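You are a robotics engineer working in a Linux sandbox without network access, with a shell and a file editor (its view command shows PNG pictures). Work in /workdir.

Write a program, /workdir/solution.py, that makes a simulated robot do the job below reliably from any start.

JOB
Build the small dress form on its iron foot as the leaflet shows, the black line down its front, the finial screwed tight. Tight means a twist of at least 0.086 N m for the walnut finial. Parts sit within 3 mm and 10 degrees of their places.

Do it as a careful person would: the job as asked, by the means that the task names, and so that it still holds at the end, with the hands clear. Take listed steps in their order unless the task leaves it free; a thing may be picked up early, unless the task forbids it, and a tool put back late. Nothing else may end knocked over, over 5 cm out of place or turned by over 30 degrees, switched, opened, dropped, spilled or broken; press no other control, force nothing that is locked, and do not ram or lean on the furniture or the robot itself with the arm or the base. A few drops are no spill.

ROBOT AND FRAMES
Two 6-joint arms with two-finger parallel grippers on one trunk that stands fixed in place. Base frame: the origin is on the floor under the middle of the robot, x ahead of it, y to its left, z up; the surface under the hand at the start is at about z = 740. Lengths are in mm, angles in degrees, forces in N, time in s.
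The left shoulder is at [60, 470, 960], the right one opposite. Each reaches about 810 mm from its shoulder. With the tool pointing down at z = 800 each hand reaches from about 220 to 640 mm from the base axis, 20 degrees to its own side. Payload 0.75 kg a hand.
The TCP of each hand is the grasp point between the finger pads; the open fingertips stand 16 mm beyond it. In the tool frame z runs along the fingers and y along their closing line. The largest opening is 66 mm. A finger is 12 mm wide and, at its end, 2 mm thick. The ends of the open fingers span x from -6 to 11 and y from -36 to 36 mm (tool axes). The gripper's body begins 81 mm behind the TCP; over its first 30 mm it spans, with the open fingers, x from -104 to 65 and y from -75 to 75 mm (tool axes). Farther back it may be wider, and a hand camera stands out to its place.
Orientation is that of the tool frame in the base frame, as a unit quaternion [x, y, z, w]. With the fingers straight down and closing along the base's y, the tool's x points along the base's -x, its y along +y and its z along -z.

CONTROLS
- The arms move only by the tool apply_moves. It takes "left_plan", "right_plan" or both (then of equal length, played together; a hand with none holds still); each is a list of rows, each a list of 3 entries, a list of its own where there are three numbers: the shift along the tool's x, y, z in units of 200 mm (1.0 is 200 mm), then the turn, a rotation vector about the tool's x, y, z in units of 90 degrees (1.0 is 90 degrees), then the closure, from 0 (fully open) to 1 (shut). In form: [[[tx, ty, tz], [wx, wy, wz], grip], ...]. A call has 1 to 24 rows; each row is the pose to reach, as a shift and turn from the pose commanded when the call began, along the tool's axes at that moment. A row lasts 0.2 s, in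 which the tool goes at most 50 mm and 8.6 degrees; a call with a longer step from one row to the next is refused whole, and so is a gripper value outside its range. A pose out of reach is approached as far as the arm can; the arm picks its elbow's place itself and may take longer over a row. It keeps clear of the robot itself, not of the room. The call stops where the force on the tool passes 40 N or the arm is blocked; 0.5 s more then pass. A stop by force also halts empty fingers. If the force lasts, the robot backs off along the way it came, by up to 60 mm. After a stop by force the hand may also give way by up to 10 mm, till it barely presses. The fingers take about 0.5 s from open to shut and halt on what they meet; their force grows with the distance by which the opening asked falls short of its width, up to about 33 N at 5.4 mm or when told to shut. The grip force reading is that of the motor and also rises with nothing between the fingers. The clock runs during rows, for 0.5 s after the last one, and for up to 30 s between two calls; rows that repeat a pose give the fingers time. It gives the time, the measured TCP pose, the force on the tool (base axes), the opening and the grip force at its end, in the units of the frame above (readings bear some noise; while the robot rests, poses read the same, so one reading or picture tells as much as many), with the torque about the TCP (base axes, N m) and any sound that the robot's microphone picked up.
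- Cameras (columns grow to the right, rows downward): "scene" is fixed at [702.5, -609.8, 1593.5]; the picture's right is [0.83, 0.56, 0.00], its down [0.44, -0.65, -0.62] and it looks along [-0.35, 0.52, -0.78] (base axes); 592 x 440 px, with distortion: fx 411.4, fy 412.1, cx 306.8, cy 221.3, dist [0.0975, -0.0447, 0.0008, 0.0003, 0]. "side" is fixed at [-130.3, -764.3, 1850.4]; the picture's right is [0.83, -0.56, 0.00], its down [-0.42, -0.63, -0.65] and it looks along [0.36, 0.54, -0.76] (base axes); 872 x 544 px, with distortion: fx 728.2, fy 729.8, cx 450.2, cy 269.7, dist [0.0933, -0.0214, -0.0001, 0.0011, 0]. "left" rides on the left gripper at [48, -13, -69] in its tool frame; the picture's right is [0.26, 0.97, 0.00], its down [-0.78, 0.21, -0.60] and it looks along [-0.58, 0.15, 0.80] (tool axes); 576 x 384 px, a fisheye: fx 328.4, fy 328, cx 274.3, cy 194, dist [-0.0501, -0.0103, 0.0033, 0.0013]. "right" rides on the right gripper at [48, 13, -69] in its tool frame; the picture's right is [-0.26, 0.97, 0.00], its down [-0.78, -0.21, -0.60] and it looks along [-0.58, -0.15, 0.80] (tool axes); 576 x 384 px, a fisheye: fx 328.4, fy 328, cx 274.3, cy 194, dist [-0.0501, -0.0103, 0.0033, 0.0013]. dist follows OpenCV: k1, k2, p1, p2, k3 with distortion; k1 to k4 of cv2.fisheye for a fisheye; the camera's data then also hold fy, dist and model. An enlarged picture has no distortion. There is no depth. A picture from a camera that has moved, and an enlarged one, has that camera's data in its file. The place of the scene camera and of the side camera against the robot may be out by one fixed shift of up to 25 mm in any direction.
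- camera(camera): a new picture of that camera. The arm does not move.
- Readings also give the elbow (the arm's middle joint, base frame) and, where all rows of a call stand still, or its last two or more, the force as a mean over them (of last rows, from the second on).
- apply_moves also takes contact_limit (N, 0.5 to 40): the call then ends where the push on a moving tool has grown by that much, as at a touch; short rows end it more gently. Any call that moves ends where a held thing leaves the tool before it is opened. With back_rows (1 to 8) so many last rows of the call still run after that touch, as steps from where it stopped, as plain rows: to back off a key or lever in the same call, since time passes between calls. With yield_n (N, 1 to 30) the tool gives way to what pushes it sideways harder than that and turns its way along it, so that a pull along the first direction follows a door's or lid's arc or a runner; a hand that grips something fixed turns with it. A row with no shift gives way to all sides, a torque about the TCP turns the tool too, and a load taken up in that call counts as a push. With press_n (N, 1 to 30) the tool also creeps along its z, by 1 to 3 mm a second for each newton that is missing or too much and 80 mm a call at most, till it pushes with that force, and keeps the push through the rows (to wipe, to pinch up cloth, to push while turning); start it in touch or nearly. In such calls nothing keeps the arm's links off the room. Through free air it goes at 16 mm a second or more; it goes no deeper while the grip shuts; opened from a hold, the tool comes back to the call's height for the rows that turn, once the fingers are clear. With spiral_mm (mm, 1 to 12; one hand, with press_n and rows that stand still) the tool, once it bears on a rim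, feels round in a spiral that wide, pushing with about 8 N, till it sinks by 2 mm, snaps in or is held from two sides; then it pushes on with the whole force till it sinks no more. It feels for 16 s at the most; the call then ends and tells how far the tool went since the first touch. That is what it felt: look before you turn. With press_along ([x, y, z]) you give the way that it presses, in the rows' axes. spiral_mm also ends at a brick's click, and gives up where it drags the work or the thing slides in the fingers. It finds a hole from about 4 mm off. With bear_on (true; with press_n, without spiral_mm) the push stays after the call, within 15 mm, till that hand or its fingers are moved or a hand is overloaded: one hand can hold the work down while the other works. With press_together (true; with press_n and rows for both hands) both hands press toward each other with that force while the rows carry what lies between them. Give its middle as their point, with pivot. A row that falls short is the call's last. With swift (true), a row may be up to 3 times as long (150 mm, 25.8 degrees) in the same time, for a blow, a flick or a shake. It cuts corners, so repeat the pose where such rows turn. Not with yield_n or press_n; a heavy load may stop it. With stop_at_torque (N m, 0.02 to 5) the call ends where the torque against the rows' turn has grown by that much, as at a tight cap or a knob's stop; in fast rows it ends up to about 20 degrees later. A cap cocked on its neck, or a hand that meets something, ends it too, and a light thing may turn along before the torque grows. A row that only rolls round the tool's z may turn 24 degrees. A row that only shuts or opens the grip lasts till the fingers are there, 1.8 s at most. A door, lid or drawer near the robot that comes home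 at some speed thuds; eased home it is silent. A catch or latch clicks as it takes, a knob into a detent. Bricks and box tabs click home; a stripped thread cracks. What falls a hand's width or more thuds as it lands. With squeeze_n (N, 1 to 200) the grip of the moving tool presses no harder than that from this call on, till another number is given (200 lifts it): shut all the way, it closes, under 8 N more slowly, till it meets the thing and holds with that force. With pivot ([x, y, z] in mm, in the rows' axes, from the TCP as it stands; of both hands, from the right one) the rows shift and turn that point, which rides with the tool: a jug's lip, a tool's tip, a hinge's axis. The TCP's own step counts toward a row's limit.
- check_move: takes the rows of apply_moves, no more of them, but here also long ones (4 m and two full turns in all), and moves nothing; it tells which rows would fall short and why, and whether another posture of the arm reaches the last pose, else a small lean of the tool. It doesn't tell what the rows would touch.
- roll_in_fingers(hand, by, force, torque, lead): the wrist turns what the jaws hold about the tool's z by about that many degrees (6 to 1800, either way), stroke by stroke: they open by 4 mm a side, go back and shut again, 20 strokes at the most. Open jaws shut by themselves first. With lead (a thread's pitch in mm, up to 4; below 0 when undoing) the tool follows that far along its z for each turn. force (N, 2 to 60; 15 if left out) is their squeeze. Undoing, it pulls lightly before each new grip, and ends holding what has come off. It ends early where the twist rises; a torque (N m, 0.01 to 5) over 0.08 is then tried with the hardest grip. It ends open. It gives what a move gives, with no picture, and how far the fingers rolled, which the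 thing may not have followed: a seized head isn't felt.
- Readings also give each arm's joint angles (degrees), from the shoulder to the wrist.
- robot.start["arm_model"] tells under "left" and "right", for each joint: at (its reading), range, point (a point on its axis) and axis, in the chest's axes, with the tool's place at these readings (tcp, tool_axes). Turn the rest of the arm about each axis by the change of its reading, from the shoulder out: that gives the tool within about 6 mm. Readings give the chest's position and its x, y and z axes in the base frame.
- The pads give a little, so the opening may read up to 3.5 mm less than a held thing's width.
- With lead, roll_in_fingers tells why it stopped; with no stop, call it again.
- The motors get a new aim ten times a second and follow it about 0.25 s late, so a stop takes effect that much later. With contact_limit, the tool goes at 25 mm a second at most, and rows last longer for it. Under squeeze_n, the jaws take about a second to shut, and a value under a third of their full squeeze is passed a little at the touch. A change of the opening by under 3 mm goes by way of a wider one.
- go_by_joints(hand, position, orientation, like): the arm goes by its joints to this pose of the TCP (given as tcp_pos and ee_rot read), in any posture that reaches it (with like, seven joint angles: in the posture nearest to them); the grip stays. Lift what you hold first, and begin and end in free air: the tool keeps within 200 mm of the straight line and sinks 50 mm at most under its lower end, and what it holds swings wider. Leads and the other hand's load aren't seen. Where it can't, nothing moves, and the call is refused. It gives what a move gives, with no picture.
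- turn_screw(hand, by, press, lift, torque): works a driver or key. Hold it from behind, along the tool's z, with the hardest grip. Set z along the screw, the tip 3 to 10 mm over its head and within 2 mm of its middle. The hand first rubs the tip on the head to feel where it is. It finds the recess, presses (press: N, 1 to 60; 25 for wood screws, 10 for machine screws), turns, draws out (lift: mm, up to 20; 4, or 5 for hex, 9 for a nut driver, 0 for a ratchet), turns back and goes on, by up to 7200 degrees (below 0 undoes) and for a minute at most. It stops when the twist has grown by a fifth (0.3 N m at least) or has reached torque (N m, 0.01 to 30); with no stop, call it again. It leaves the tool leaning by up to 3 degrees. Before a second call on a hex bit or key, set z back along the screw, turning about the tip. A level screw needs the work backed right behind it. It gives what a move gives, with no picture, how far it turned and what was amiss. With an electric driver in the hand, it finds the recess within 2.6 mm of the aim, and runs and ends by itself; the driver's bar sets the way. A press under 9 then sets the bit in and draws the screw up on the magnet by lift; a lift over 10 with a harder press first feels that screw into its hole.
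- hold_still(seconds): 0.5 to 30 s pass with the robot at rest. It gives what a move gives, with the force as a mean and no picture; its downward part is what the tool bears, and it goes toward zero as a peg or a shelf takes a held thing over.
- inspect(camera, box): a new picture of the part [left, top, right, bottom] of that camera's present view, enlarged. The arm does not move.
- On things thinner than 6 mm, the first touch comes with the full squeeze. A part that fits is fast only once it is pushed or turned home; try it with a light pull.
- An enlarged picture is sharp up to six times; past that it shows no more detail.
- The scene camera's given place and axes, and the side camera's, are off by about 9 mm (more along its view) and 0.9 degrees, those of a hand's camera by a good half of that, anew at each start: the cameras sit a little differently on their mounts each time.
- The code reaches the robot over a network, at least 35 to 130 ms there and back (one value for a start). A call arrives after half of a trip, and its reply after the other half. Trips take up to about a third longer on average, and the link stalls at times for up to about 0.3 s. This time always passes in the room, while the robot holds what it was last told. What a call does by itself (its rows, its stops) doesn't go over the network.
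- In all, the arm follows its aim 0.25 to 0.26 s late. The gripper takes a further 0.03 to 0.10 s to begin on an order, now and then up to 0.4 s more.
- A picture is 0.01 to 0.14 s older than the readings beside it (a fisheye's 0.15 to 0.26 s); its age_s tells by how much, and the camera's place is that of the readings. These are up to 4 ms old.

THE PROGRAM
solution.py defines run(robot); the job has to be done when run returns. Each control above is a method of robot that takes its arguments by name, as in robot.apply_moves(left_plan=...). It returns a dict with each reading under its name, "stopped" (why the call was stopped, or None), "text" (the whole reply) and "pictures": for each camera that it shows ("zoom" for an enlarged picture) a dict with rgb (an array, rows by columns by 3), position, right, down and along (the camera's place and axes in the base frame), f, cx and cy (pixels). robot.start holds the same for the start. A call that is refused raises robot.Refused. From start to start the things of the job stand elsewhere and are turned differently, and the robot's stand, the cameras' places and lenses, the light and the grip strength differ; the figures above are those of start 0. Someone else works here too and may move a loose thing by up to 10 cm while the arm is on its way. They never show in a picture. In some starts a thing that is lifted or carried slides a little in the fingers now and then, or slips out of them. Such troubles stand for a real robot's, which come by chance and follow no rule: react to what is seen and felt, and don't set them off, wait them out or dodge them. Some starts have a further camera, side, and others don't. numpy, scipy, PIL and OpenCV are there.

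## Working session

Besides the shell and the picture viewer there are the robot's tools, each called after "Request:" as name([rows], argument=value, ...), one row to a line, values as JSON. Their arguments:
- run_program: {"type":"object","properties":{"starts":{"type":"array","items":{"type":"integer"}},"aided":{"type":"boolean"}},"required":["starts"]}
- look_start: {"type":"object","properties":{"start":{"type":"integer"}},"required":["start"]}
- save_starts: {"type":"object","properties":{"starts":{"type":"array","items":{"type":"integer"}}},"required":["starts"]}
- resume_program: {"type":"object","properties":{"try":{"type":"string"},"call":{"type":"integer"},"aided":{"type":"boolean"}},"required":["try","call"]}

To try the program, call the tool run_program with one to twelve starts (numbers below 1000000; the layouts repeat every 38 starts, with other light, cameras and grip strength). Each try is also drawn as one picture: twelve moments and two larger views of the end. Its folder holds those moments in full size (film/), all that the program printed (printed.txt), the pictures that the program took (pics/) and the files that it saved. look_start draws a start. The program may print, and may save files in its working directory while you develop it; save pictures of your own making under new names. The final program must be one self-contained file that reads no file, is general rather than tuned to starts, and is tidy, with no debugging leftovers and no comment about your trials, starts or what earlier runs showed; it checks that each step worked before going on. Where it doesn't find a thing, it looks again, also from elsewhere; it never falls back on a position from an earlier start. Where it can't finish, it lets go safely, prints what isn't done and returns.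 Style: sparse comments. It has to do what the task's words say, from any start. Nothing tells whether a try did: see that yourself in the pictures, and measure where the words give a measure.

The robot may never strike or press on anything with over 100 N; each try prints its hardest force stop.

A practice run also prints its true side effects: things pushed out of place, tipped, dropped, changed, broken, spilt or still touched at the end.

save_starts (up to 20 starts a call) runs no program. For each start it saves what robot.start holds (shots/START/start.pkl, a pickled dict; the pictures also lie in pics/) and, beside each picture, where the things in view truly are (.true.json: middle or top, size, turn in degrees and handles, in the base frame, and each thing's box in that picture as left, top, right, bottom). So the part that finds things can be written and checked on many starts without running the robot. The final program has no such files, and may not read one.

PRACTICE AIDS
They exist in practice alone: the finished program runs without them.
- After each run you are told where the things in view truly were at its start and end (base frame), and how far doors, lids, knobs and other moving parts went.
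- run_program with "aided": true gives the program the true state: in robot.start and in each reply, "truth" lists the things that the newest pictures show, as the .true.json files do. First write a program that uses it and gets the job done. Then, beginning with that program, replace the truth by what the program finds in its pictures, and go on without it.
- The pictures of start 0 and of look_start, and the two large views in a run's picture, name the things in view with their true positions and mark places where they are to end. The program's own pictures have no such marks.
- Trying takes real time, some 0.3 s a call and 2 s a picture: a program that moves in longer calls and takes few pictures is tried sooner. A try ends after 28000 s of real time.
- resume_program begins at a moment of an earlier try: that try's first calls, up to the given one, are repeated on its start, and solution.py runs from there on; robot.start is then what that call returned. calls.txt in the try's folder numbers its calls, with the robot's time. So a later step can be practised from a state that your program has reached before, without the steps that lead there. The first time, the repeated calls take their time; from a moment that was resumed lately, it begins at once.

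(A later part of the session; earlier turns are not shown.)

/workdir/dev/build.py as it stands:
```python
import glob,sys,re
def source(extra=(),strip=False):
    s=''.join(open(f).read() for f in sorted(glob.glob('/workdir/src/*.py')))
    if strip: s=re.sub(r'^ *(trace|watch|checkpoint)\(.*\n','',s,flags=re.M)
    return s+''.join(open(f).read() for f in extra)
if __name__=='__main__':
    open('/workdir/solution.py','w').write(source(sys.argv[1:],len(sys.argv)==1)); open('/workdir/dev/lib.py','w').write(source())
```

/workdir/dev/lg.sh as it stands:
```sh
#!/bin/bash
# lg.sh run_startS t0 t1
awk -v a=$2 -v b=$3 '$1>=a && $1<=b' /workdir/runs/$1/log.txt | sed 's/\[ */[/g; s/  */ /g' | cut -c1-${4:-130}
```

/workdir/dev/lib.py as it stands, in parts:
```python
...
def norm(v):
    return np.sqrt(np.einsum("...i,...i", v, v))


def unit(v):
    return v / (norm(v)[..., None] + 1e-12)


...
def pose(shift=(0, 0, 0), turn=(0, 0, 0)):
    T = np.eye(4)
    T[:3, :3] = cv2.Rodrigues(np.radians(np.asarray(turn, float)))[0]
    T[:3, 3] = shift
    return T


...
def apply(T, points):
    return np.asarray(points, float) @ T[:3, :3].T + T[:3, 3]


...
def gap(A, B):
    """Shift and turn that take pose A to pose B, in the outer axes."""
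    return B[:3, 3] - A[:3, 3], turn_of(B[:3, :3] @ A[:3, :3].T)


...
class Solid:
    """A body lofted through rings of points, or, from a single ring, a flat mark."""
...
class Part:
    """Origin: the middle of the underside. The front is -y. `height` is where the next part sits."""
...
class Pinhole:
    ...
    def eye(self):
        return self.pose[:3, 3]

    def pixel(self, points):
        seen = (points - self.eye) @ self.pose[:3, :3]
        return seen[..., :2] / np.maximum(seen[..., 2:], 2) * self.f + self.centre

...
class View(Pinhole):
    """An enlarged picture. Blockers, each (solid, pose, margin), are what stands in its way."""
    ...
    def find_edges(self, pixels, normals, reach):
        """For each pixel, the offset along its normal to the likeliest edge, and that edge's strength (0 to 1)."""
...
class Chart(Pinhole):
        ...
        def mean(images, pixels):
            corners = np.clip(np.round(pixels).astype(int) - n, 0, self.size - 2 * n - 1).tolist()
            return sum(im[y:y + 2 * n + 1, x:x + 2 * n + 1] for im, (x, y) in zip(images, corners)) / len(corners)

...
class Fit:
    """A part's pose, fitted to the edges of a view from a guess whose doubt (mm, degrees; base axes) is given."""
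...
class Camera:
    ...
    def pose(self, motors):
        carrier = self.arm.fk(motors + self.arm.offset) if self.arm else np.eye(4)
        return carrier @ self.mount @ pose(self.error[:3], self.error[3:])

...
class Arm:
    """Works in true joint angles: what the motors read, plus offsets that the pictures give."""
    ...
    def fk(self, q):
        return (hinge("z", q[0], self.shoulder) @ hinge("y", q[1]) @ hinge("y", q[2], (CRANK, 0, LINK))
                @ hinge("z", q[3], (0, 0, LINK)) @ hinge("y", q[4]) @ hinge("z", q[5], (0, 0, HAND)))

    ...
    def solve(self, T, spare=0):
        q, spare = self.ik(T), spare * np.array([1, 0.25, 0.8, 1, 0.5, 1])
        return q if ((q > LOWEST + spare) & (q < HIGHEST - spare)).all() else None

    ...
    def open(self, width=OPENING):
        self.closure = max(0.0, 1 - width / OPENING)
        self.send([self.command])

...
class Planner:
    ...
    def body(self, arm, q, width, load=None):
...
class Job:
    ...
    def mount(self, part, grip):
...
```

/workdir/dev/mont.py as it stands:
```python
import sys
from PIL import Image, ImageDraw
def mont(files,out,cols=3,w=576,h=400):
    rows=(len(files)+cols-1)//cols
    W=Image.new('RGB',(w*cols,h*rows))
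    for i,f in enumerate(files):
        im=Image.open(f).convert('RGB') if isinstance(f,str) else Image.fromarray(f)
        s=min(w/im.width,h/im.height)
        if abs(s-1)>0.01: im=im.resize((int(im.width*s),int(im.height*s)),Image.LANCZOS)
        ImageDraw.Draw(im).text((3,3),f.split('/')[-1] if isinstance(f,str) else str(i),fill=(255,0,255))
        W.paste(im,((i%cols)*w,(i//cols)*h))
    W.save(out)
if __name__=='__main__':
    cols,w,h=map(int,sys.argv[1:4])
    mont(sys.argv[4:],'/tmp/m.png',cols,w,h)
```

```bash
cd /workdir; dev/lg.sh 013_start19 596 648; echo; dev/lg.sh 013_start40 285 300; echo ...; dev/lg.sh 013_start40 352 460 | grep -v "look.*q0"; echo; dev/lg.sh 013_start4 55 72; echo; dev/lg.sh 013_start5 368 380;echo; dev/lg.sh 013_start16 292 303; grep -B4 STOPPED runs/013_start16/log.txt | tail -5 | cut -c1-120
```

```text
 596.2 c381 put [307.7 16.4 750.8]
 599.7 c383 look 63 left ring q0.98 s0.75 [1. 0. 0.1] [-0.1 -0.1 0. ]
 605.9 c388 == TAKE ring right grip(z9 y88 l0 o53) [307.7 16.4 750.8]
 615.3 c391 look 64 right ring q0.86 s1.00 [-0.3 -1.3 -2.9] [7.6 -2.6 0.5]
 620.6 c395 closed w 27.7 [-0.4 -1.4 -2.1] [0. 0.4 -0.2]
 625.0 c397 STOPPED apply_moves stopped in row 14 (right hand): the held thing left the tool; the commanded pose is now the measur
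 625.0 c397 SOUND heard: thud, thud
 625.0 c397 TROUBLE the right arm stopped: stopped in row 14 (right hand): the held thing left the tool; the commanded pose is now
 632.5 c402 hunted [('ring', (array([547.4, -344.7, 764.4]), 70))]
 637.9 c404 look 65 right neck q0.86 s0.78 [0.2 0.3 -0.1] [0.2 -0.2 0.4]
 637.9 c404 centred [0. 0. 0.]
 637.9 c404 == TAKE ring right grip(z6 y312 l53 o53) [547.4 -344.7 764.4]
 647.1 c407 look 66 right ring NONE
 647.1 c407 TROUBLE the ring is not where it was

 288.8 c191 look 29 right belly q0.90 s1.00 [-0.4 4. -1.7] [-0. 0.4 -0. ]
 293.0 c194 closed w 47.2 [-0.3 0.7 -0.4] [0.1 -0.2 0.4]
 295.0 c196 STOPPED apply_moves stopped in row 2 (right hand): the held thing left the tool; the commanded pose is now the measure
 295.0 c196 TROUBLE the right arm stopped: stopped in row 2 (right hand): the held thing left the tool; the commanded pose is now 
 299.8 c200 hunted [('belly', (array([436.4, -323.5, 751.3]), 0))]
...
 365.0 c245 closed w 41.3 [1.8 -1.6 -1.4] [-0.3 -0.1 -0. ]
 368.2 c247 STOPPED apply_moves stopped in row 8 (right hand): the held thing left the tool; the commanded pose is now the measure
 368.2 c247 TROUBLE the right arm stopped: stopped in row 8 (right hand): the held thing left the tool; the commanded pose is now 
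 379.6 c252 hunted [('waist', (array([266.8, 55. , 785.3]), 174))]
 388.9 c255 centred [0. 0. 0.]
 388.9 c255 TROUBLE no arm can bring the waist within reach
 390.7 c257 centred [0. 0. 0.]
 390.7 c257 == TAKE finial right grip(z15 y96 l0 o49) [296.4 -16.3 751.3]
 402.8 c264 closed w 25.0 [-0.7 -1.9 -1.6] [-0.4 0.3 0.1]
 403.8 c265 put [268.9 -26.8 751.2]
 410.9 c272 == TAKE finial right grip(z15 y420 l0 o49) [268.9 -26.8 751.2]
 417.8 c277 closed w 25.0 [-1.1 -1. -1. ] [0. 0.3 0. ]
 418.7 c278 put [268.9 -26.8 751.2]
 425.7 c285 == TAKE finial right grip(z15 y60 l0 o49) [268.9 -26.8 751.2]
 431.0 c290 closed w 25.0 [-0.5 -1.2 -1.3] [-0.2 -0. 0.1]
 432.0 c291 put [268.9 -26.8 751.2]
 439.2 c298 == TAKE finial right grip(z15 y420 l0 o49) [268.9 -26.8 751.2]
 444.5 c303 closed w 25.0 [0.5 -0.3 -1.2] [-0.2 0.1 0.1]
 445.5 c304 put [268.9 -26.8 751.2]
 452.9 c311 == TAKE finial right grip(z15 y420 l0 o49) [268.9 -26.8 751.2]
 459.4 c317 closed w 24.6 [-0.6 -0.1 0.7] [-0.1 0. 0.2]

 62.4 c26 look 1 left plate q0.89 s1.00 [0.2 0.9 -0.9] [-0.5 -0.7 0.4]
 67.8 c30 closed w 51.5 [0.8 0.1 -1.3] [-0.3 -0.4 0.3]
 68.8 c31 put [329.9 368.2 751.6]
 71.4 c32 STOPPED apply_moves stopped in row 8 (left hand): the held thing left the tool; the commanded pose is now the measured o
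 71.4 c32 TROUBLE the left arm stopped: stopped in row 8 (left hand): the held thing left the tool; the commanded pose is now the 

 370.1 c245 look 44 left belly q0.93 s1.00 [8.3 -5.7 2.7] [-0.2 -0.1 0.8]
 375.6 c249 closed w 50.1 [1.8 -1.2 2.5] [-0.5 -0.2 -0.1]
 379.4 c251 STOPPED apply_moves stopped in row 11 (left hand): the held thing left the tool; the commanded pose is now the measure
 379.4 c251 SOUND heard: thud
 379.4 c251 TROUBLE the left arm stopped: stopped in row 11 (left hand): the held thing left the tool; the commanded pose is now t

 294.7 c181 look 27 right hip q0.91 s1.00 [-0.6 -0.4 1. ] [0.3 0. -0.3]
 300.3 c185 closed w 54.3 [0.2 0.1 -2. ] [0.1 0.1 -0. ]
 302.5 c187 STOPPED apply_moves stopped in row 3 (right hand): the held thing left the tool; the commanded pose is now the measure
 302.5 c187 TROUBLE the right arm stopped: stopped in row 3 (right hand): the held thing left the tool; the commanded pose is now 
 526.9 c351 SEATED shoulder [ 0.8  0.8 -0.1] [ 0.5  0.  -0.5]
 526.9 c351 == TAKE neck right grip(z12 y132 l0 o51) [ 310.7 -217.6  748.9]
 535.1 c354 look 57 right neck q0.90 s1.00 [-0.3  0.8  0.2] [0.6 0.2 0.3]
 539.5 c357 closed w 24.4 [ 0.7 -0.9  0.5] [ 0.  -0.2 -0.3]
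 541.7 c359 STOPPED apply_moves stopped in row 3 (right hand): the held thing left the tool; the commanded pose is now t
```

```bash
cd /workdir; cat > dev/mv.py <<'EOF'
import sys,pickle,numpy as np
sys.path.insert(0,'/workdir/dev'); import lib
np.set_printoptions(precision=1,suppress=True,linewidth=200)
class A: pass
for m in pickle.load(open('/workdir/runs/%s/moves.pkl'%sys.argv[1],'rb')):
    if int(sys.argv[2])<=m['c']<=int(sys.argv[3]):
        a=A(); a.shoulder=np.array([60,470 if m['side']=='left' else -470,960.])
        print(m['c'],m['side'][0],m['n'],m['command'],m['motors']-m['command'],lib.Arm.fk(a,m['motors'])[:3,3].round(),[w for w in m['who'] if w not in('send','follow','run','work','step')][-3:])
EOF
python3 dev/mv.py 013_start4 388 404; echo; python3 dev/mv.py 013_start9 384 400; echo; python3 dev/mv.py 013_start19 394 400; sed -n 390,394p runs/013_start9/calls.txt; grep -A2 "TAKE ring" runs/013_start4/log.txt | cut -c1-120| head -20
```

```text
389 l 18 [-57.3 -12.6  92.9  22.8  89.7  32.1] [ 0.5  1.   0.2 -0.4  0.2 -0.3] [ 300.  242. 1128.] ['close_on', 'go', 'travel']
390 l 19 [-70.5   8.3 151.   83.1  35.1   2.2] [ 0.1 -1.6 -2.  -2.8  1.9  3.9] [261. 260. 824.] ['close_on', 'go', 'travel']
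393 l 1 [-70.3   6.8 148.9  80.4  37.    6.3] [-0.   0.   0.1 -0.4 -0.   0.2] [260. 260. 823.] ['<module>', 'free_hand', 'open']
394 l 5 [-77.9  -3.4 150.8  66.3  41.9  16.4] [-0.   0.8 -0.2 -0.3  0.1 -0.3] [229. 264. 853.] ['<module>', 'free_hand', 'glide']
396 l 17 [-31.3  16.5  63.9   0.5  99.4  85.6] [ 0.   1.5  0.7  0.2 -0.6 -0.3] [ 439.  243. 1066.] ['see_top', 'go', 'travel']
398 l 20 [-69.    7.8 150.2  78.9  33.4  21.9] [ 0.2 -1.6 -2.3 -2.4  2.9  3.8] [264. 261. 826.] ['close_on', 'go', 'travel']
401 l 1 [-68.9   6.2 147.9  76.2  36.4  25.7] [ 0.  -0.   0.  -0.1 -0.3  0.4] [263. 261. 825.] ['<module>', 'free_hand', 'open']
402 l 5 [-76.1  -3.6 149.7  63.   40.9  35.6] [ 0.6  0.6 -0.2 -0.3 -0.5  0.6] [232. 263. 853.] ['<module>', 'free_hand', 'glide']
404 l 18 [-31.4  16.9  64.    0.5  98.8  85.5] [ 0.2  1.1  0.4  0.1 -0.   0.4] [ 440.  242. 1067.] ['see_top', 'go', 'travel']

384 r 1 [  -8.8   33.4  126.1   59.3   55.9 -156.3] [-0.3  0.5 -0.1 -0.6  0.   0.4] [ 356. -374.  759.] ['close_on', 'shut', 'open']
385 r 2 [  -8.7   25.1  128.7   56.2   58.3 -151. ] [-0.4  1.7 -0.2  0.2 -0.3 -0.6] [ 352. -374.  793.] ['carry', 'pick', 'glide']
386 r 12 [  33.2   35.1   92.     3.2   74.6 -104.8] [-0.1  0.3  0.9 -0.  -0.4 -0.1] [ 374. -253.  800.] ['put', 'go', 'travel']
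387 r 13 [ 75.4  58.5  56.3 -46.2  81.8 -63.2] [-0.  -2.7  0.8  0.9  2.4 -2.6] [329.  -0. 827.] ['put', 'go', 'travel']
389 r 6 [ 74.5  63.5  53.6 -46.9  78.6 -60.4] [ 0.3 -3.   1.8  0.8  2.  -2.2] [336.   4. 788.] ['carry', 'put', 'glide']
390 r 6 [ 75.   65.6  52.7 -47.2  77.7 -59.5] [-0.2 -3.2  2.   0.8  1.8 -1.8] [337.   6. 773.] ['carry', 'put', 'glide']
391 r 1 [ 75.   65.6  52.7 -47.2  77.7 -59.5] [-0.2 -3.2  2.   0.9  1.6 -1.7] [337.   6. 773.] ['put', 'release', 'open']
393 r 1 [ 75.4  61.8  53.6 -45.9  80.7 -61.7] [ 0.  -0.1 -0.1  0.  -0.1  0.1] [331.  12. 784.] ['<module>', 'free_hand', 'open']
395 r 1 [ 75.4  61.8  53.5 -45.9  80.7 -61.6] [ 0.  -0.  -0.5  0.2  0.6 -0.2] [331.  12. 786.] ['<module>', 'free_hand', 'open']
397 r 1 [ 75.5  61.7  52.9 -45.8  81.3 -62. ] [-0.   0.  -0.1  0.   0.1  0. ] [331.  13. 787.] ['<module>', 'free_hand', 'open']
399 r 1 [ 75.5  61.7  53.  -45.8  81.2 -61.8] [-0.  -0.1  0.1 -0.  -0.  -0. ] [331.  13. 787.] ['<module>', 'free_hand', 'open']

394 r 2 [ 62.6  49.9  63.3   0.5  63.8 -11.6] [-0.   2.3 -0.1 -0.1  0.2  0.1] [311.  16. 768.] ['pick', 'close_on', 'glide']
395 r 1 [ 62.6  49.9  63.3   0.5  63.8 -11.6] [-0.   2.1  0.1  0.2  0.1  0. ] [310.  16. 769.] ['close_on', 'shut', 'open']
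396 r 2 [ 62.4  45.3  65.6   0.9  66.4 -11.7] [ 0.2  2.1  0.2 -0.3 -0.4  0.2] [307.  10. 801.] ['mount', 'pick', 'glide']
399 r 12 [ 60.1  -6.8  89.6 -23.1  74.5 -70.5] [-0.3  1.2  0.3  0.3 -0.1  0.5] [ 326. -162. 1124.] ['hover_view', 'go', 'travel']
400 r 13 [ 66.8 -13.1 133.7 -57.8  35.3 -75.8] [-0.1 -0.3  0.2  0.8  0.1 -0.5] [ 290. -182.  977.] ['hover_view', 'go', 'travel']
390 547.2 s apply_moves
391 548.2 s apply_moves
392 548.9 s apply_moves
393 549.9 s apply_moves
394 550.6 s apply_moves
 584.2 c388 == TAKE ring left grip(z9 y209 l0 o37) [305.  264.8 751.8]
 593.0 c391 look 63 left ring q0.93 s1.00 [-0.4  0.9 -2.3] [0.2 2.2 0.9]
 593.9 c392 TROUBLE the left arm stopped: short of its aim
--
 601.5 c397 == TAKE ring left grip(z9 y195 l0 o53) [303.9 266.  751.4]
 606.1 c399 look 65 left ring q0.93 s1.00 [ 0.8 -0.4 -1.9] [-0.2  0.1  0.3]
 607.6 c400 TROUBLE the left arm stopped: short of its aim
--
 615.4 c405 == TAKE ring left grip(z9 y194 l0 o53) [304.1 265.8 751.4]
 619.9 c407 look 67 left ring q0.93 s1.00 [ 0.2 -0.  -2.3] [ 0.1  0.  -0.2]
 620.9 c408 TROUBLE the left arm stopped: short of its aim
--
 628.7 c413 == TAKE ring left grip(z9 y195 l0 o53) [303.6 265.9 751.3]
 633.1 c415 look 69 left ring q0.93 s1.00 [-0.1  0.8 -3.5] [0.1 0.1 0.2]
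 634.6 c416 TROUBLE the left arm stopped: short of its aim
--
 642.4 c421 == TAKE ring left grip(z9 y195 l0 o53) [302.4 267.1 751.3]
 647.1 c423 look 71 left ring q0.93 s1.00 [ 1.9 -0.9 -1.9] [-0.2 -0.   0.4]
 648.5 c424 TROUBLE the left arm stopped: short of its aim
--
```

```bash
cd /workdir; cat > /tmp/s.py <<'EOF'
import sys,pickle,cv2,numpy as np,itertools
sys.path.insert(0,'dev'); from lib import *
ims=[]
boxes=eval(sys.argv[1])
for s in (0,7):
  st=pickle.load(open('shots/%d/start.pkl'%s,'rb'))
  for n in ('scene','side'):
    p=st['pictures'][n]; k=800/p['rgb'].shape[1]; im=cv2.resize(p['rgb'],None,fx=k,fy=k); im=(255*(im/255.)**.6).astype(np.uint8)
    R=np.array([p['right'],p['down'],p['along']]); K=np.array([[p['f'],0,p['cx']],[0,p['f'],p['cy']],[0,0,1.]])
    for b in boxes:
      c=np.array(list(itertools.product(b[0:2],b[2:4],b[4:6])),float)
      for i,j in itertools.combinations(range(8),2):
        if (c[i]!=c[j]).sum()==1:
          P=(np.linspace(c[i],c[j],int(norm(c[i]-c[j])/12)+2)-p['position'])@R.T
          P=P[norm(P[:,:2])<P[:,2]]
          if len(P):
            for u in cv2.projectPoints(P,np.zeros(3),np.zeros(3),K,np.array(p['dist'],float))[0][:,0]: cv2.circle(im,tuple(int(v) for v in u*k),1,(255,0,0),-1)
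    o=np.zeros((600,800,3),np.uint8); o[:im.shape[0]]=im; ims.append(o)
cv2.imwrite('/tmp/m.png',np.vstack([np.hstack(ims[:2]),np.hstack(ims[2:])])[...,::-1])
EOF
python3 /tmp/s.py "[(-100,130,-560,560,860,890)]"
```

```text
(no output)
```

View /tmp/m.png

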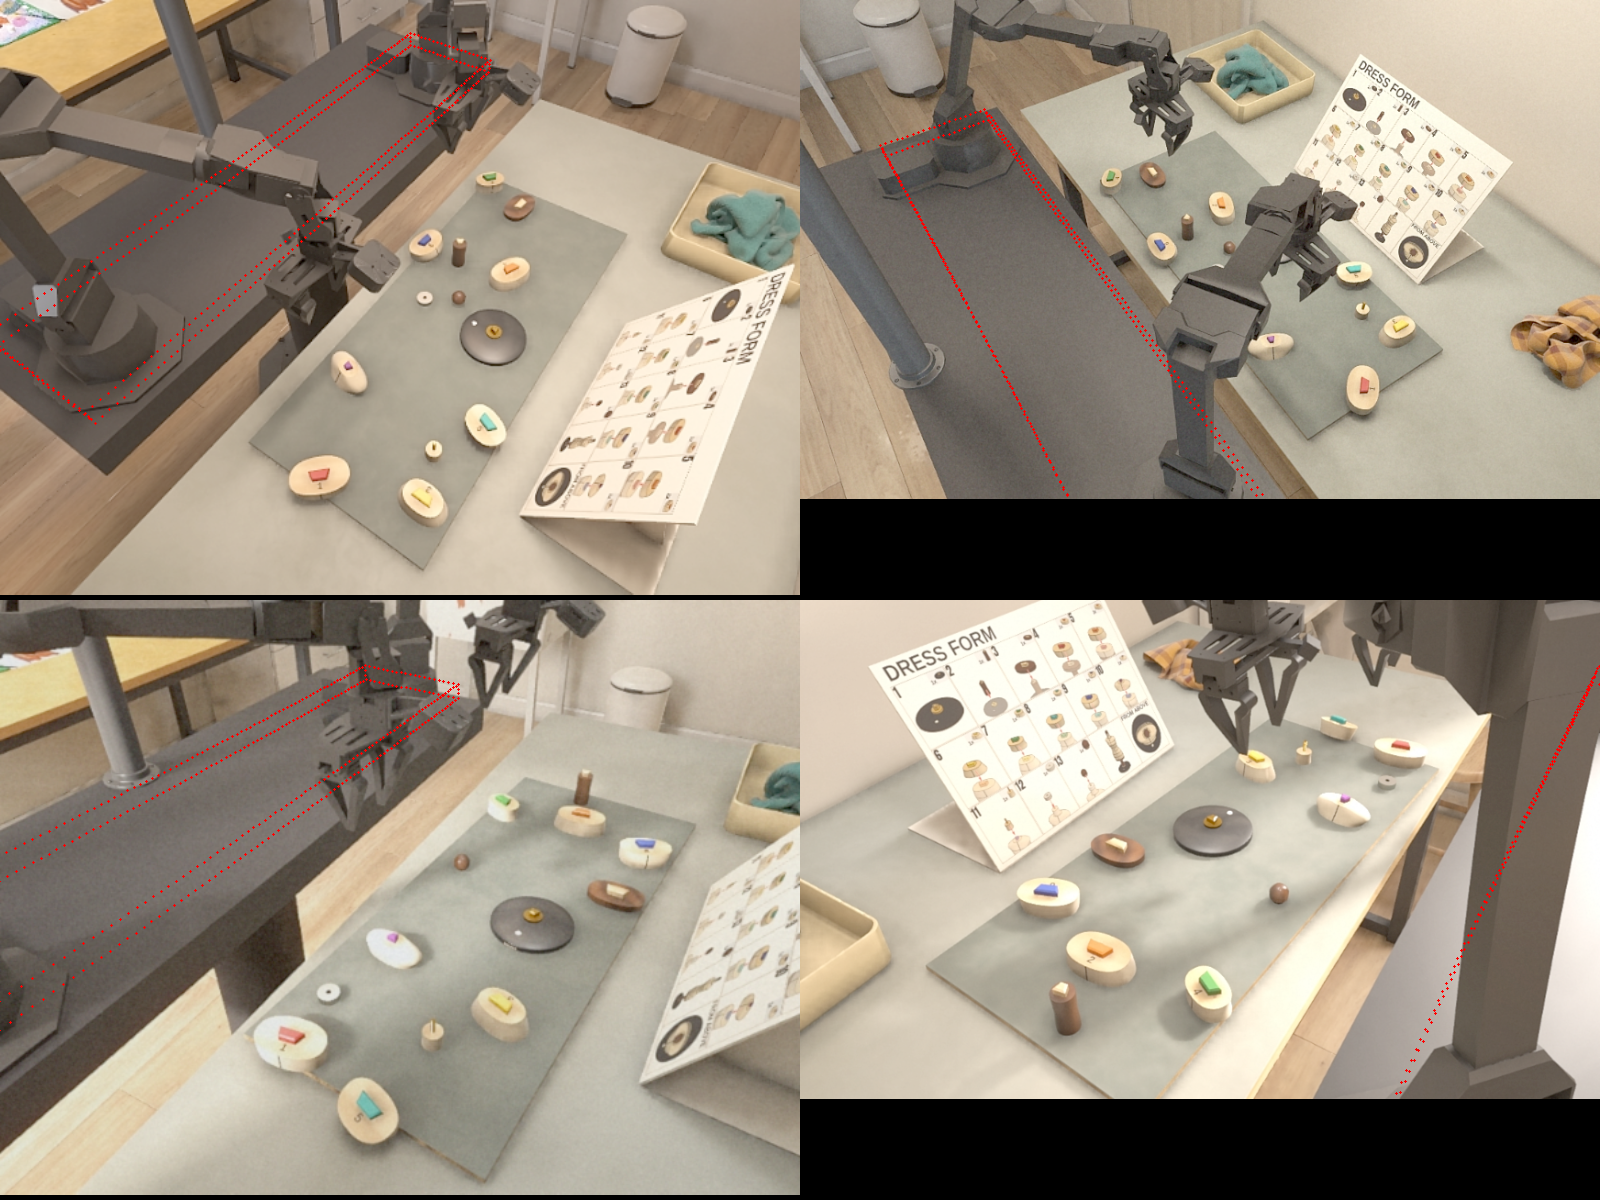

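```bash
cd /workdir; cat > /tmp/t.py <<'EOF'
import sys,pickle,cv2,numpy as np,glob
sys.path.insert(0,'dev'); from lib import *
import lib
np.set_printoptions(precision=0,suppress=True)
def ray(s,n,u):
    p=pickle.load(open('shots/%d/start.pkl'%s,'rb'))['pictures'][n]; k=800/p['rgb'].shape[1]
    K=np.array([[p['f'],0,p['cx']],[0,p['f'],p['cy']],[0,0,1.]]); x=cv2.undistortPoints(np.array([[u]],float)/k,K,np.array(p['dist'],float))[0,0]
    return np.array(p['position']),unit(np.r_[x,1]@np.array([p['right'],p['down'],p['along']]))
r=[ray(0,'scene',(492,105)),ray(0,'side',(197,108)),ray(7,'scene',(483,98))]
A=sum(np.eye(3)-np.outer(d,d) for o,d in r); b=sum((np.eye(3)-np.outer(d,d))@o for o,d in r); X=np.linalg.solve(A,b); print(X)
for z in (830,840,850):
  print(z,[ (lambda o,d:o+d*(z-o[2])/d[2])(*ray(*a)) for a in ((0,'scene',(95,440)),(0,'scene',(492,105)),(0,'side',(197,108)),(0,'side',(488,497)),(7,'side',(535,497)))])
class Aa: fk=lib.Arm.fk; grip=None
P=lib.Planner(None)
def slab(p): return norm(np.maximum(np.c_[p[:,0]-175,p[:,2]-835],0)).min()
out=[]
for f in glob.glob('runs/013*/moves.pkl'):
  for m in pickle.load(open(f,'rb')):
    a=Aa(); a.shoulder=np.array([60,470 if m['side']=='left' else -470,960.])
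    d=slab(P.body(a,m['command'],66)); lag=norm(gap(a.fk(m['command']),a.fk(m['motors']))[0])
    if d<75 and m['n']>1: out.append((round(d),round(slab(P.body(a,m['motors'],66))),round(float(np.abs(m['motors']-m['command'])[3:].max()),1),f[14:16],m['c']))
print(sorted(out)[:60])
EOF
python3 /tmp/t.py
```

```text
[169. 560. 846.]
830 [array([ 129., -574.,  830.]), array([185., 487., 830.]), array([173., 633., 830.]), array([ 177., -508.,  830.]), array([178., 395., 830.])]
840 [array([ 137., -575.,  840.]), array([192., 472., 840.]), array([170., 619., 840.]), array([ 174., -511.,  840.]), array([177., 401., 840.])]
850 [array([ 144., -575.,  850.]), array([198., 458., 850.]), array([167., 605., 850.]), array([ 171., -513.,  850.]), array([175., 408., 850.])]
[(0, 0, 1.8, '9/', 390), (0, 0, 2.2, '9/', 389), (0, 0, 2.6, '9/', 387), (0, 0, 3.8, '4/', 398), (0, 0, 3.9, '4/', 390), (0, 0, 4.0, '4/', 422), (0, 0, 4.5, '4/', 406), (0, 0, 4.6, '4/', 430), (0, 0, 4.7, '4/', 462), (0, 0, 4.7, '4/', 470), (0, 0, 4.8, '4/', 414), (0, 0, 4.9, '4/', 454), (0, 0, 5.1, '4/', 438), (0, 0, 5.4, '19', 486), (0, 0, 5.5, '4/', 446), (4, 1, 0.4, '40', 99), (9, 0, 0.5, '19', 387), (11, 8, 0.3, '4/', 394), (13, 9, 0.5, '40', 161), (16, 11, 0.4, '12', 660), (16, 15, 0.3, '4/', 458), (17, 2, 0.2, '40', 100), (17, 8, 0.5, '40', 169), (17, 14, 0.4, '1/', 228), (17, 15, 0.4, '4/', 474), (17, 15, 0.6, '4/', 426), (17, 18, 0.3, '19', 382), (18, 14, 1.0, '4/', 466), (18, 15, 0.3, '4/', 442), (18, 15, 0.3, '40', 443), (18, 15, 0.5, '4/', 434), (18, 15, 0.9, '4/', 450), (18, 16, 0.2, '40', 376), (18, 16, 0.3, '4/', 410), (18, 17, 0.6, '40', 98), (19, 13, 0.2, '40', 631), (19, 14, 0.5, '40', 308), (19, 15, 0.4, '4/', 418), (19, 17, 0.1, '40', 370), (19, 18, 0.6, '4/', 402), (20, 14, 0.3, '40', 315), (20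, 14, 0.4, '40', 282), (20, 14, 0.4, '40', 730), (20, 15, 0.5, '40', 1050), (20, 16, 0.2, '40', 416), (20, 16, 0.3, '40', 570), (20, 16, 0.3, '40', 836), (20, 16, 0.5, '40', 557), (20, 16, 0.5, '40', 942), (20, 16, 0.6, '40', 544), (20, 17, 0.2, '40', 770), (20, 17, 0.2, '40', 783), (20, 17, 0.2, '40', 876), (20, 17, 0.4, '40', 437), (20, 18, 0.5, '40', 665), (20, 18, 0.5, '40', 1077), (20, 18, 0.6, '40', 1037), (21, 11, 1.2, '12', 659), (21, 15, 0.8, '40', 102), (21, 16, 0.1, '40', 796)]
```

```bash
cd /workdir; ls runs/013_start5/pics | head -24 | tr '\n' ' '; cat runs/013_start5/pics/$(ls runs/013_start5/pics | grep json | sed -n 8p); echo; cat dev/t_survey.py dev/common.py; python3 dev/mont.py 3 576 384 shots/{1,5}/pics/000_left.png shots/5/pics/000_right.png
```

```text
000_left.json 000_left.png 000_right.json 000_right.png 000_scene.json 000_scene.png 000_side.json 000_side.png 003_zoom.json 003_zoom.png 006_zoom.json 006_zoom.png 008_zoom.json 008_zoom.png 011_zoom.json 011_zoom.png 013_zoom.json 013_zoom.png 017_zoom.json 017_zoom.png 020_zoom.json 020_zoom.png 022_zoom.json 022_zoom.png {"position": [509.4, 40.1, 1125.2], "right": [-0.9763, -0.1307, 0.172], "down": [-0.1381, 0.9899, -0.032], "along": [-0.1661, -0.055, -0.9846], "f": 352.6, "cx": 396.9, "cy": 264.5, "age_s": 0.187}
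import sys; sys.path.insert(0,'/workdir/dev')
from common import *
import glob,lib
class R: pass
def pic(f):
    d=json.load(open(f[:-3]+'json')); d['rgb']=cv2.imread(f)[...,::-1].copy(); return d
def views_of(run):
    st=int(run.split('start')[1]); r=R(); d=f'/workdir/runs/{run}'
    r.start=pickle.load(open(d+'/start.pkl' if os.path.exists(d+'/start.pkl') else f'/workdir/shots/{st}/start.pkl','rb'))
    j=Job(r); V=[]
    for f in sorted(glob.glob(d+'/pics/0*_zoom.png'))[:11]:
        s=pic(f)
        if any(norm(np.subtract(s['position'],c.lens['position']))<1 for c in j.fixed):
            if V: break
            continue
        a=j.arms[len(V)//4]; a.motors=a.ik(campose(s)@inv(a.camera.mount)); v=View(s,a.camera); v.rgb=s['rgb']; V.append(v)
    return st,j,V
def report(b,tr):
    o=[]
    for p in b.kit:
        if p.pose is None: o.append(p.name+':MISSING'); continue
        t=tr[p.name]; e=norm(apply(p.pose,(p.corners.min(0)+p.corners.max(0))/2)[:2]-t['centre'][:2]); y=wrap(yaw_of(p.pose)-t['yaw'])*p.keyed; k=tilt_of(p.pose)
        if e>9 or abs(y)>6 or abs(k-t['tilt'])>5: o.append('%s:%.0f,Y%.0f,T%.0f/%d'%(p.name,e,y,k,t['tilt']))
    return ' '.join(o)
if __name__=='__main__':
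  verbose='-v' in sys.argv; ims=[]
  if verbose:
    sc=Bench.scan
    def scan(s,view,*a,**k):
        h=sc(s,view,*a,**k); print('  v',V.index(view),' '.join('%s%s(%.2f z%.0f)'%(p.name[:4],'' if norm(f.pose[:2,3]-tr[p.name]['centre'][:2])<40 else '-FALSE',f.quality,f.pose[2,3]) for p,f in h)); return h
    Bench.scan=scan
  for run in [a for a in sys.argv[1:] if a!='-v']:
    st,j,V=views_of(os.path.basename(run)); b=j.bench; tr=truth(st); t0=time.time(); b.digest(V)
    print(st,'t %.1f'%(time.time()-t0),'board',b.board.pose[:2,3]-tr['board']['centre'][:2],round(yaw_of(b.board.pose)-90-tr['board']['yaw'],1),'table %.1f'%b.table,report(b,tr))
    ims=[overlay(v.rgb,v,[(p,T,p.name) for p,T in b.standing()]+[(b.board,b.board.pose)]) for v in V]
  mont(ims[:8],'/tmp/m.png',4,440,440)
import sys,pickle,json,os,time
sys.path.insert(0,'/workdir/dev')
import build; open('/tmp/lib%d'%os.getpid(),'w').write(build.source()); os.replace('/tmp/lib%d'%os.getpid(),'/workdir/dev/lib.py')
from lib import *
from mont import mont
np.set_printoptions(precision=2,suppress=True,linewidth=170)
def campose(s):
    T=np.eye(4); u,_,v=np.linalg.svd(np.c_[s['right'],s['down'],s['along']]); T[:3,:3]=u@v; T[:3,3]=s['position']; return T
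KEY={'foot':'iron foot','column':'column','plate':'plate','hem':'hem section','hip':'hip','belly':'belly','waist':'waist','rib':'rib','bust':'bust','shoulder':'shoulder','neck':'linen neck','ring':'ring','finial':'finial','board':'work board','leaflet':'leaflet'}
def truth(start):
    out={}
    for c in('scene','side','left','right'):
        f=f'/workdir/shots/{start%38}/pics/000_{c}.true.json'
        if os.path.exists(f):
            for t in json.load(open(f))['things']:
                for k,v in KEY.items():
                    if v in t['name']: out[k]=t
    return out
def overlay(rgb,view,items,blockers=()):
    im=np.ascontiguousarray(rgb).copy()
    for part,T,*lab in items:
        p,px,_=view.outline(part,T,200); k=view.clear(p,blockers)
        for x,y in np.round(px[k]).astype(int): im[y,x]=(0,255,255)
        if lab: cv2.putText(im,lab[0],tuple(np.clip(view.pixel(T[:3,3])+[-25,-18],[0,10],view.size-[80,5]).astype(int).tolist()),0,.4,(255,0,255))
    return im
```

View /tmp/m.png

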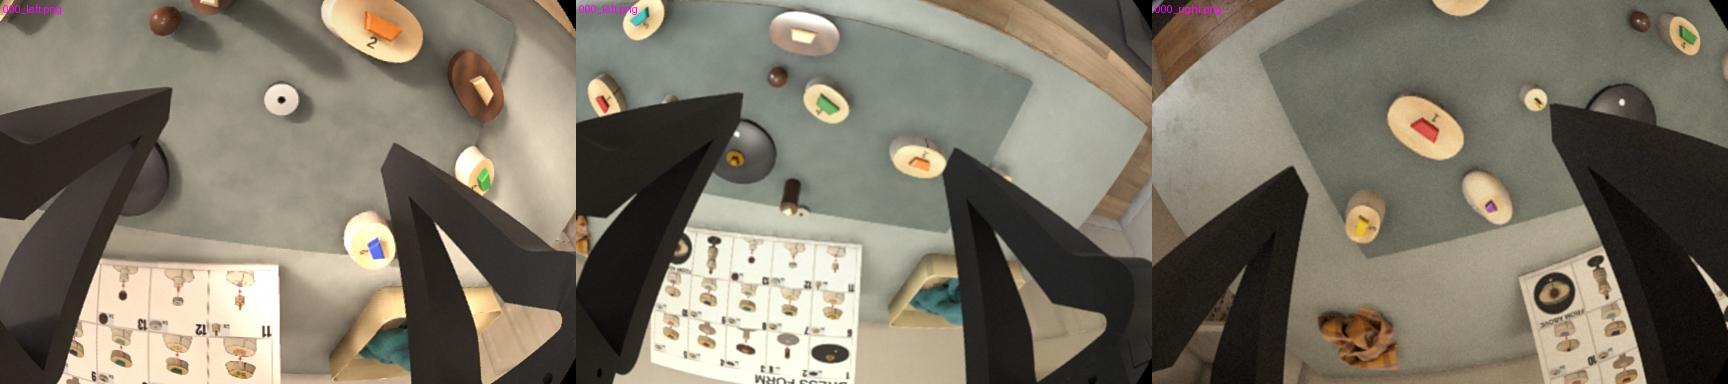

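```bash
cd /workdir; cat > dev/t_tips.py <<'EOF'
import sys; sys.path.insert(0,'/workdir/dev')
from common import *
import glob
class R: pass
def tipview(arm,F=560.):
    """what inspect would give, from the start picture"""
    p=arm.camera.lens; K=np.array([[p['f'],0,p['cx']],[0,p.get('fy',p['f']),p['cy']],[0,0,1.]]); N=np.array([[F,0,400],[0,F,300],[0,0,1]])
    m=cv2.fisheye.initUndistortRectifyMap(K,np.array(p['dist']),np.eye(3),N,(800,500),cv2.CV_32FC1)
    rgb=cv2.remap(p['rgb'],*m,cv2.INTER_CUBIC); v=View(dict(rgb=rgb,f=F,cx=400,cy=300),arm.camera); v.rgb=rgb; v.blockers=[]; return v
def starts():
    for f in sorted(glob.glob('/workdir/shots/*/start.pkl'))+['/workdir/runs/013_start40/start.pkl']:
        r=R(); r.start=pickle.load(open(f,'rb')); yield f,Job(r)
if __name__=='__main__':
  Q=np.array([[16,49,-10],[8,34.5,16],[-2.5,33,16],[-14,34.5,-10.]]); D={0:[],1:[]}; ims=[]
  for f,j in starts():
    for a,sg in zip(j.arms,(1,-1)):
        v=tipview(a); v.pose=a.camera.mount; im=v.rgb.copy()
        for s in (1,-1):
            q=Q*[1,s,1]; part=Part('f',0,[Solid([q]),Solid([q[::-1]])])
            ft=max((Fit(v,part,pose((x,y,0)),(5,5,5,3,3,3),reach=4) for x in(-5,0,5) for y in (-5,0,5)),key=lambda f:f.quality)
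            px=v.pixel(apply(ft.pose,q)); L=[]
            for i in range(3):
                P=np.linspace(px[i],px[i+1],40)[5:-5]; n=unit(px[i+1]-px[i])[::-1]*[1,-1]; o,w=v.find_edges(P,np.tile(n,(30,1)),8); P=P+n*o[:,None]
                d=cv2.fitLine(P.astype(np.float32),cv2.DIST_L1,0,.01,.01).ravel(); L.append(np.cross(np.r_[d[2:],1],np.r_[d[:2],0]))
            c=[np.cross(L[i],L[i+1]) for i in (0,1)]; c=[x[:2]/x[2] for x in c]
            e=[c[k]+120*unit(L[i][:2][::-1]*[1,-1])*np.sign((px[3*k]-c[k])@(L[i][:2][::-1]*[1,-1])) for k,i in((0,0),(1,2))]
            pts=np.array([e[0],c[0],c[1],e[1]])
            for u in pts: cv2.circle(im,tuple(int(x) for x in u),4,(255,0,0),1)
            r=v.ray(pts)*[1,sg,1]; D[int(s*sg>0)].append(r/r[:,2:])
        ims.append(im)
  eye=np.array([48,-13,-69.]); M={}
  for k in D:
    X=eye+85*np.array(D[k]); med=np.median(X,0); ok=(np.abs(X-med)<12).all((1,2)); M[k]=X[ok].mean(0); print(k,ok.sum(),M[k][:,:2].ravel(),X[ok].std(0)[:,:2].ravel())
  print(np.mean([a.camera.mount[:3,3] for f,j in starts() for a in j.arms[:1]],0))
  for i in (1,2):
    r=[(eye,unit(M[1][i]-eye)),(eye*[1,-1,1],unit(M[0][i]-eye)*[1,-1,1])]
    A=sum(np.eye(3)-np.outer(d,d) for o,d in r); b=sum((np.eye(3)-np.outer(d,d))@o for o,d in r); print(np.linalg.solve(A,b))
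  for k in (0,1): print([eye+(M[k][i]-eye)*(69-5)/85 for i in (0,3)])
  mont(ims[:6],'/tmp/m.png',3,520,330)
EOF
python3 dev/t_tips.py
```

```text
0 41 [  4.65 -51.72   9.61 -33.84  -0.66 -33.33 -26.   -41.92] [5.32 3.49 3.37 3.67 3.21 3.3  4.44 4.4 ]
1 37 [  2.35  62.96   8.37  37.62  -2.54  35.01 -31.39  52.45] [5.1  3.9  3.56 3.28 4.08 3.27 5.59 4.81]
[ 47.73 -12.62 -69.08]
[13.77 31.32  5.59]
[ 1.05 32.29 11.47]
[array([ 15.36, -42.15,  -5.  ]), array([ -7.72, -34.77,  -5.  ])]
[array([13.63, 44.19, -5.  ]), array([-11.78,  36.28,  -5.  ])]
```

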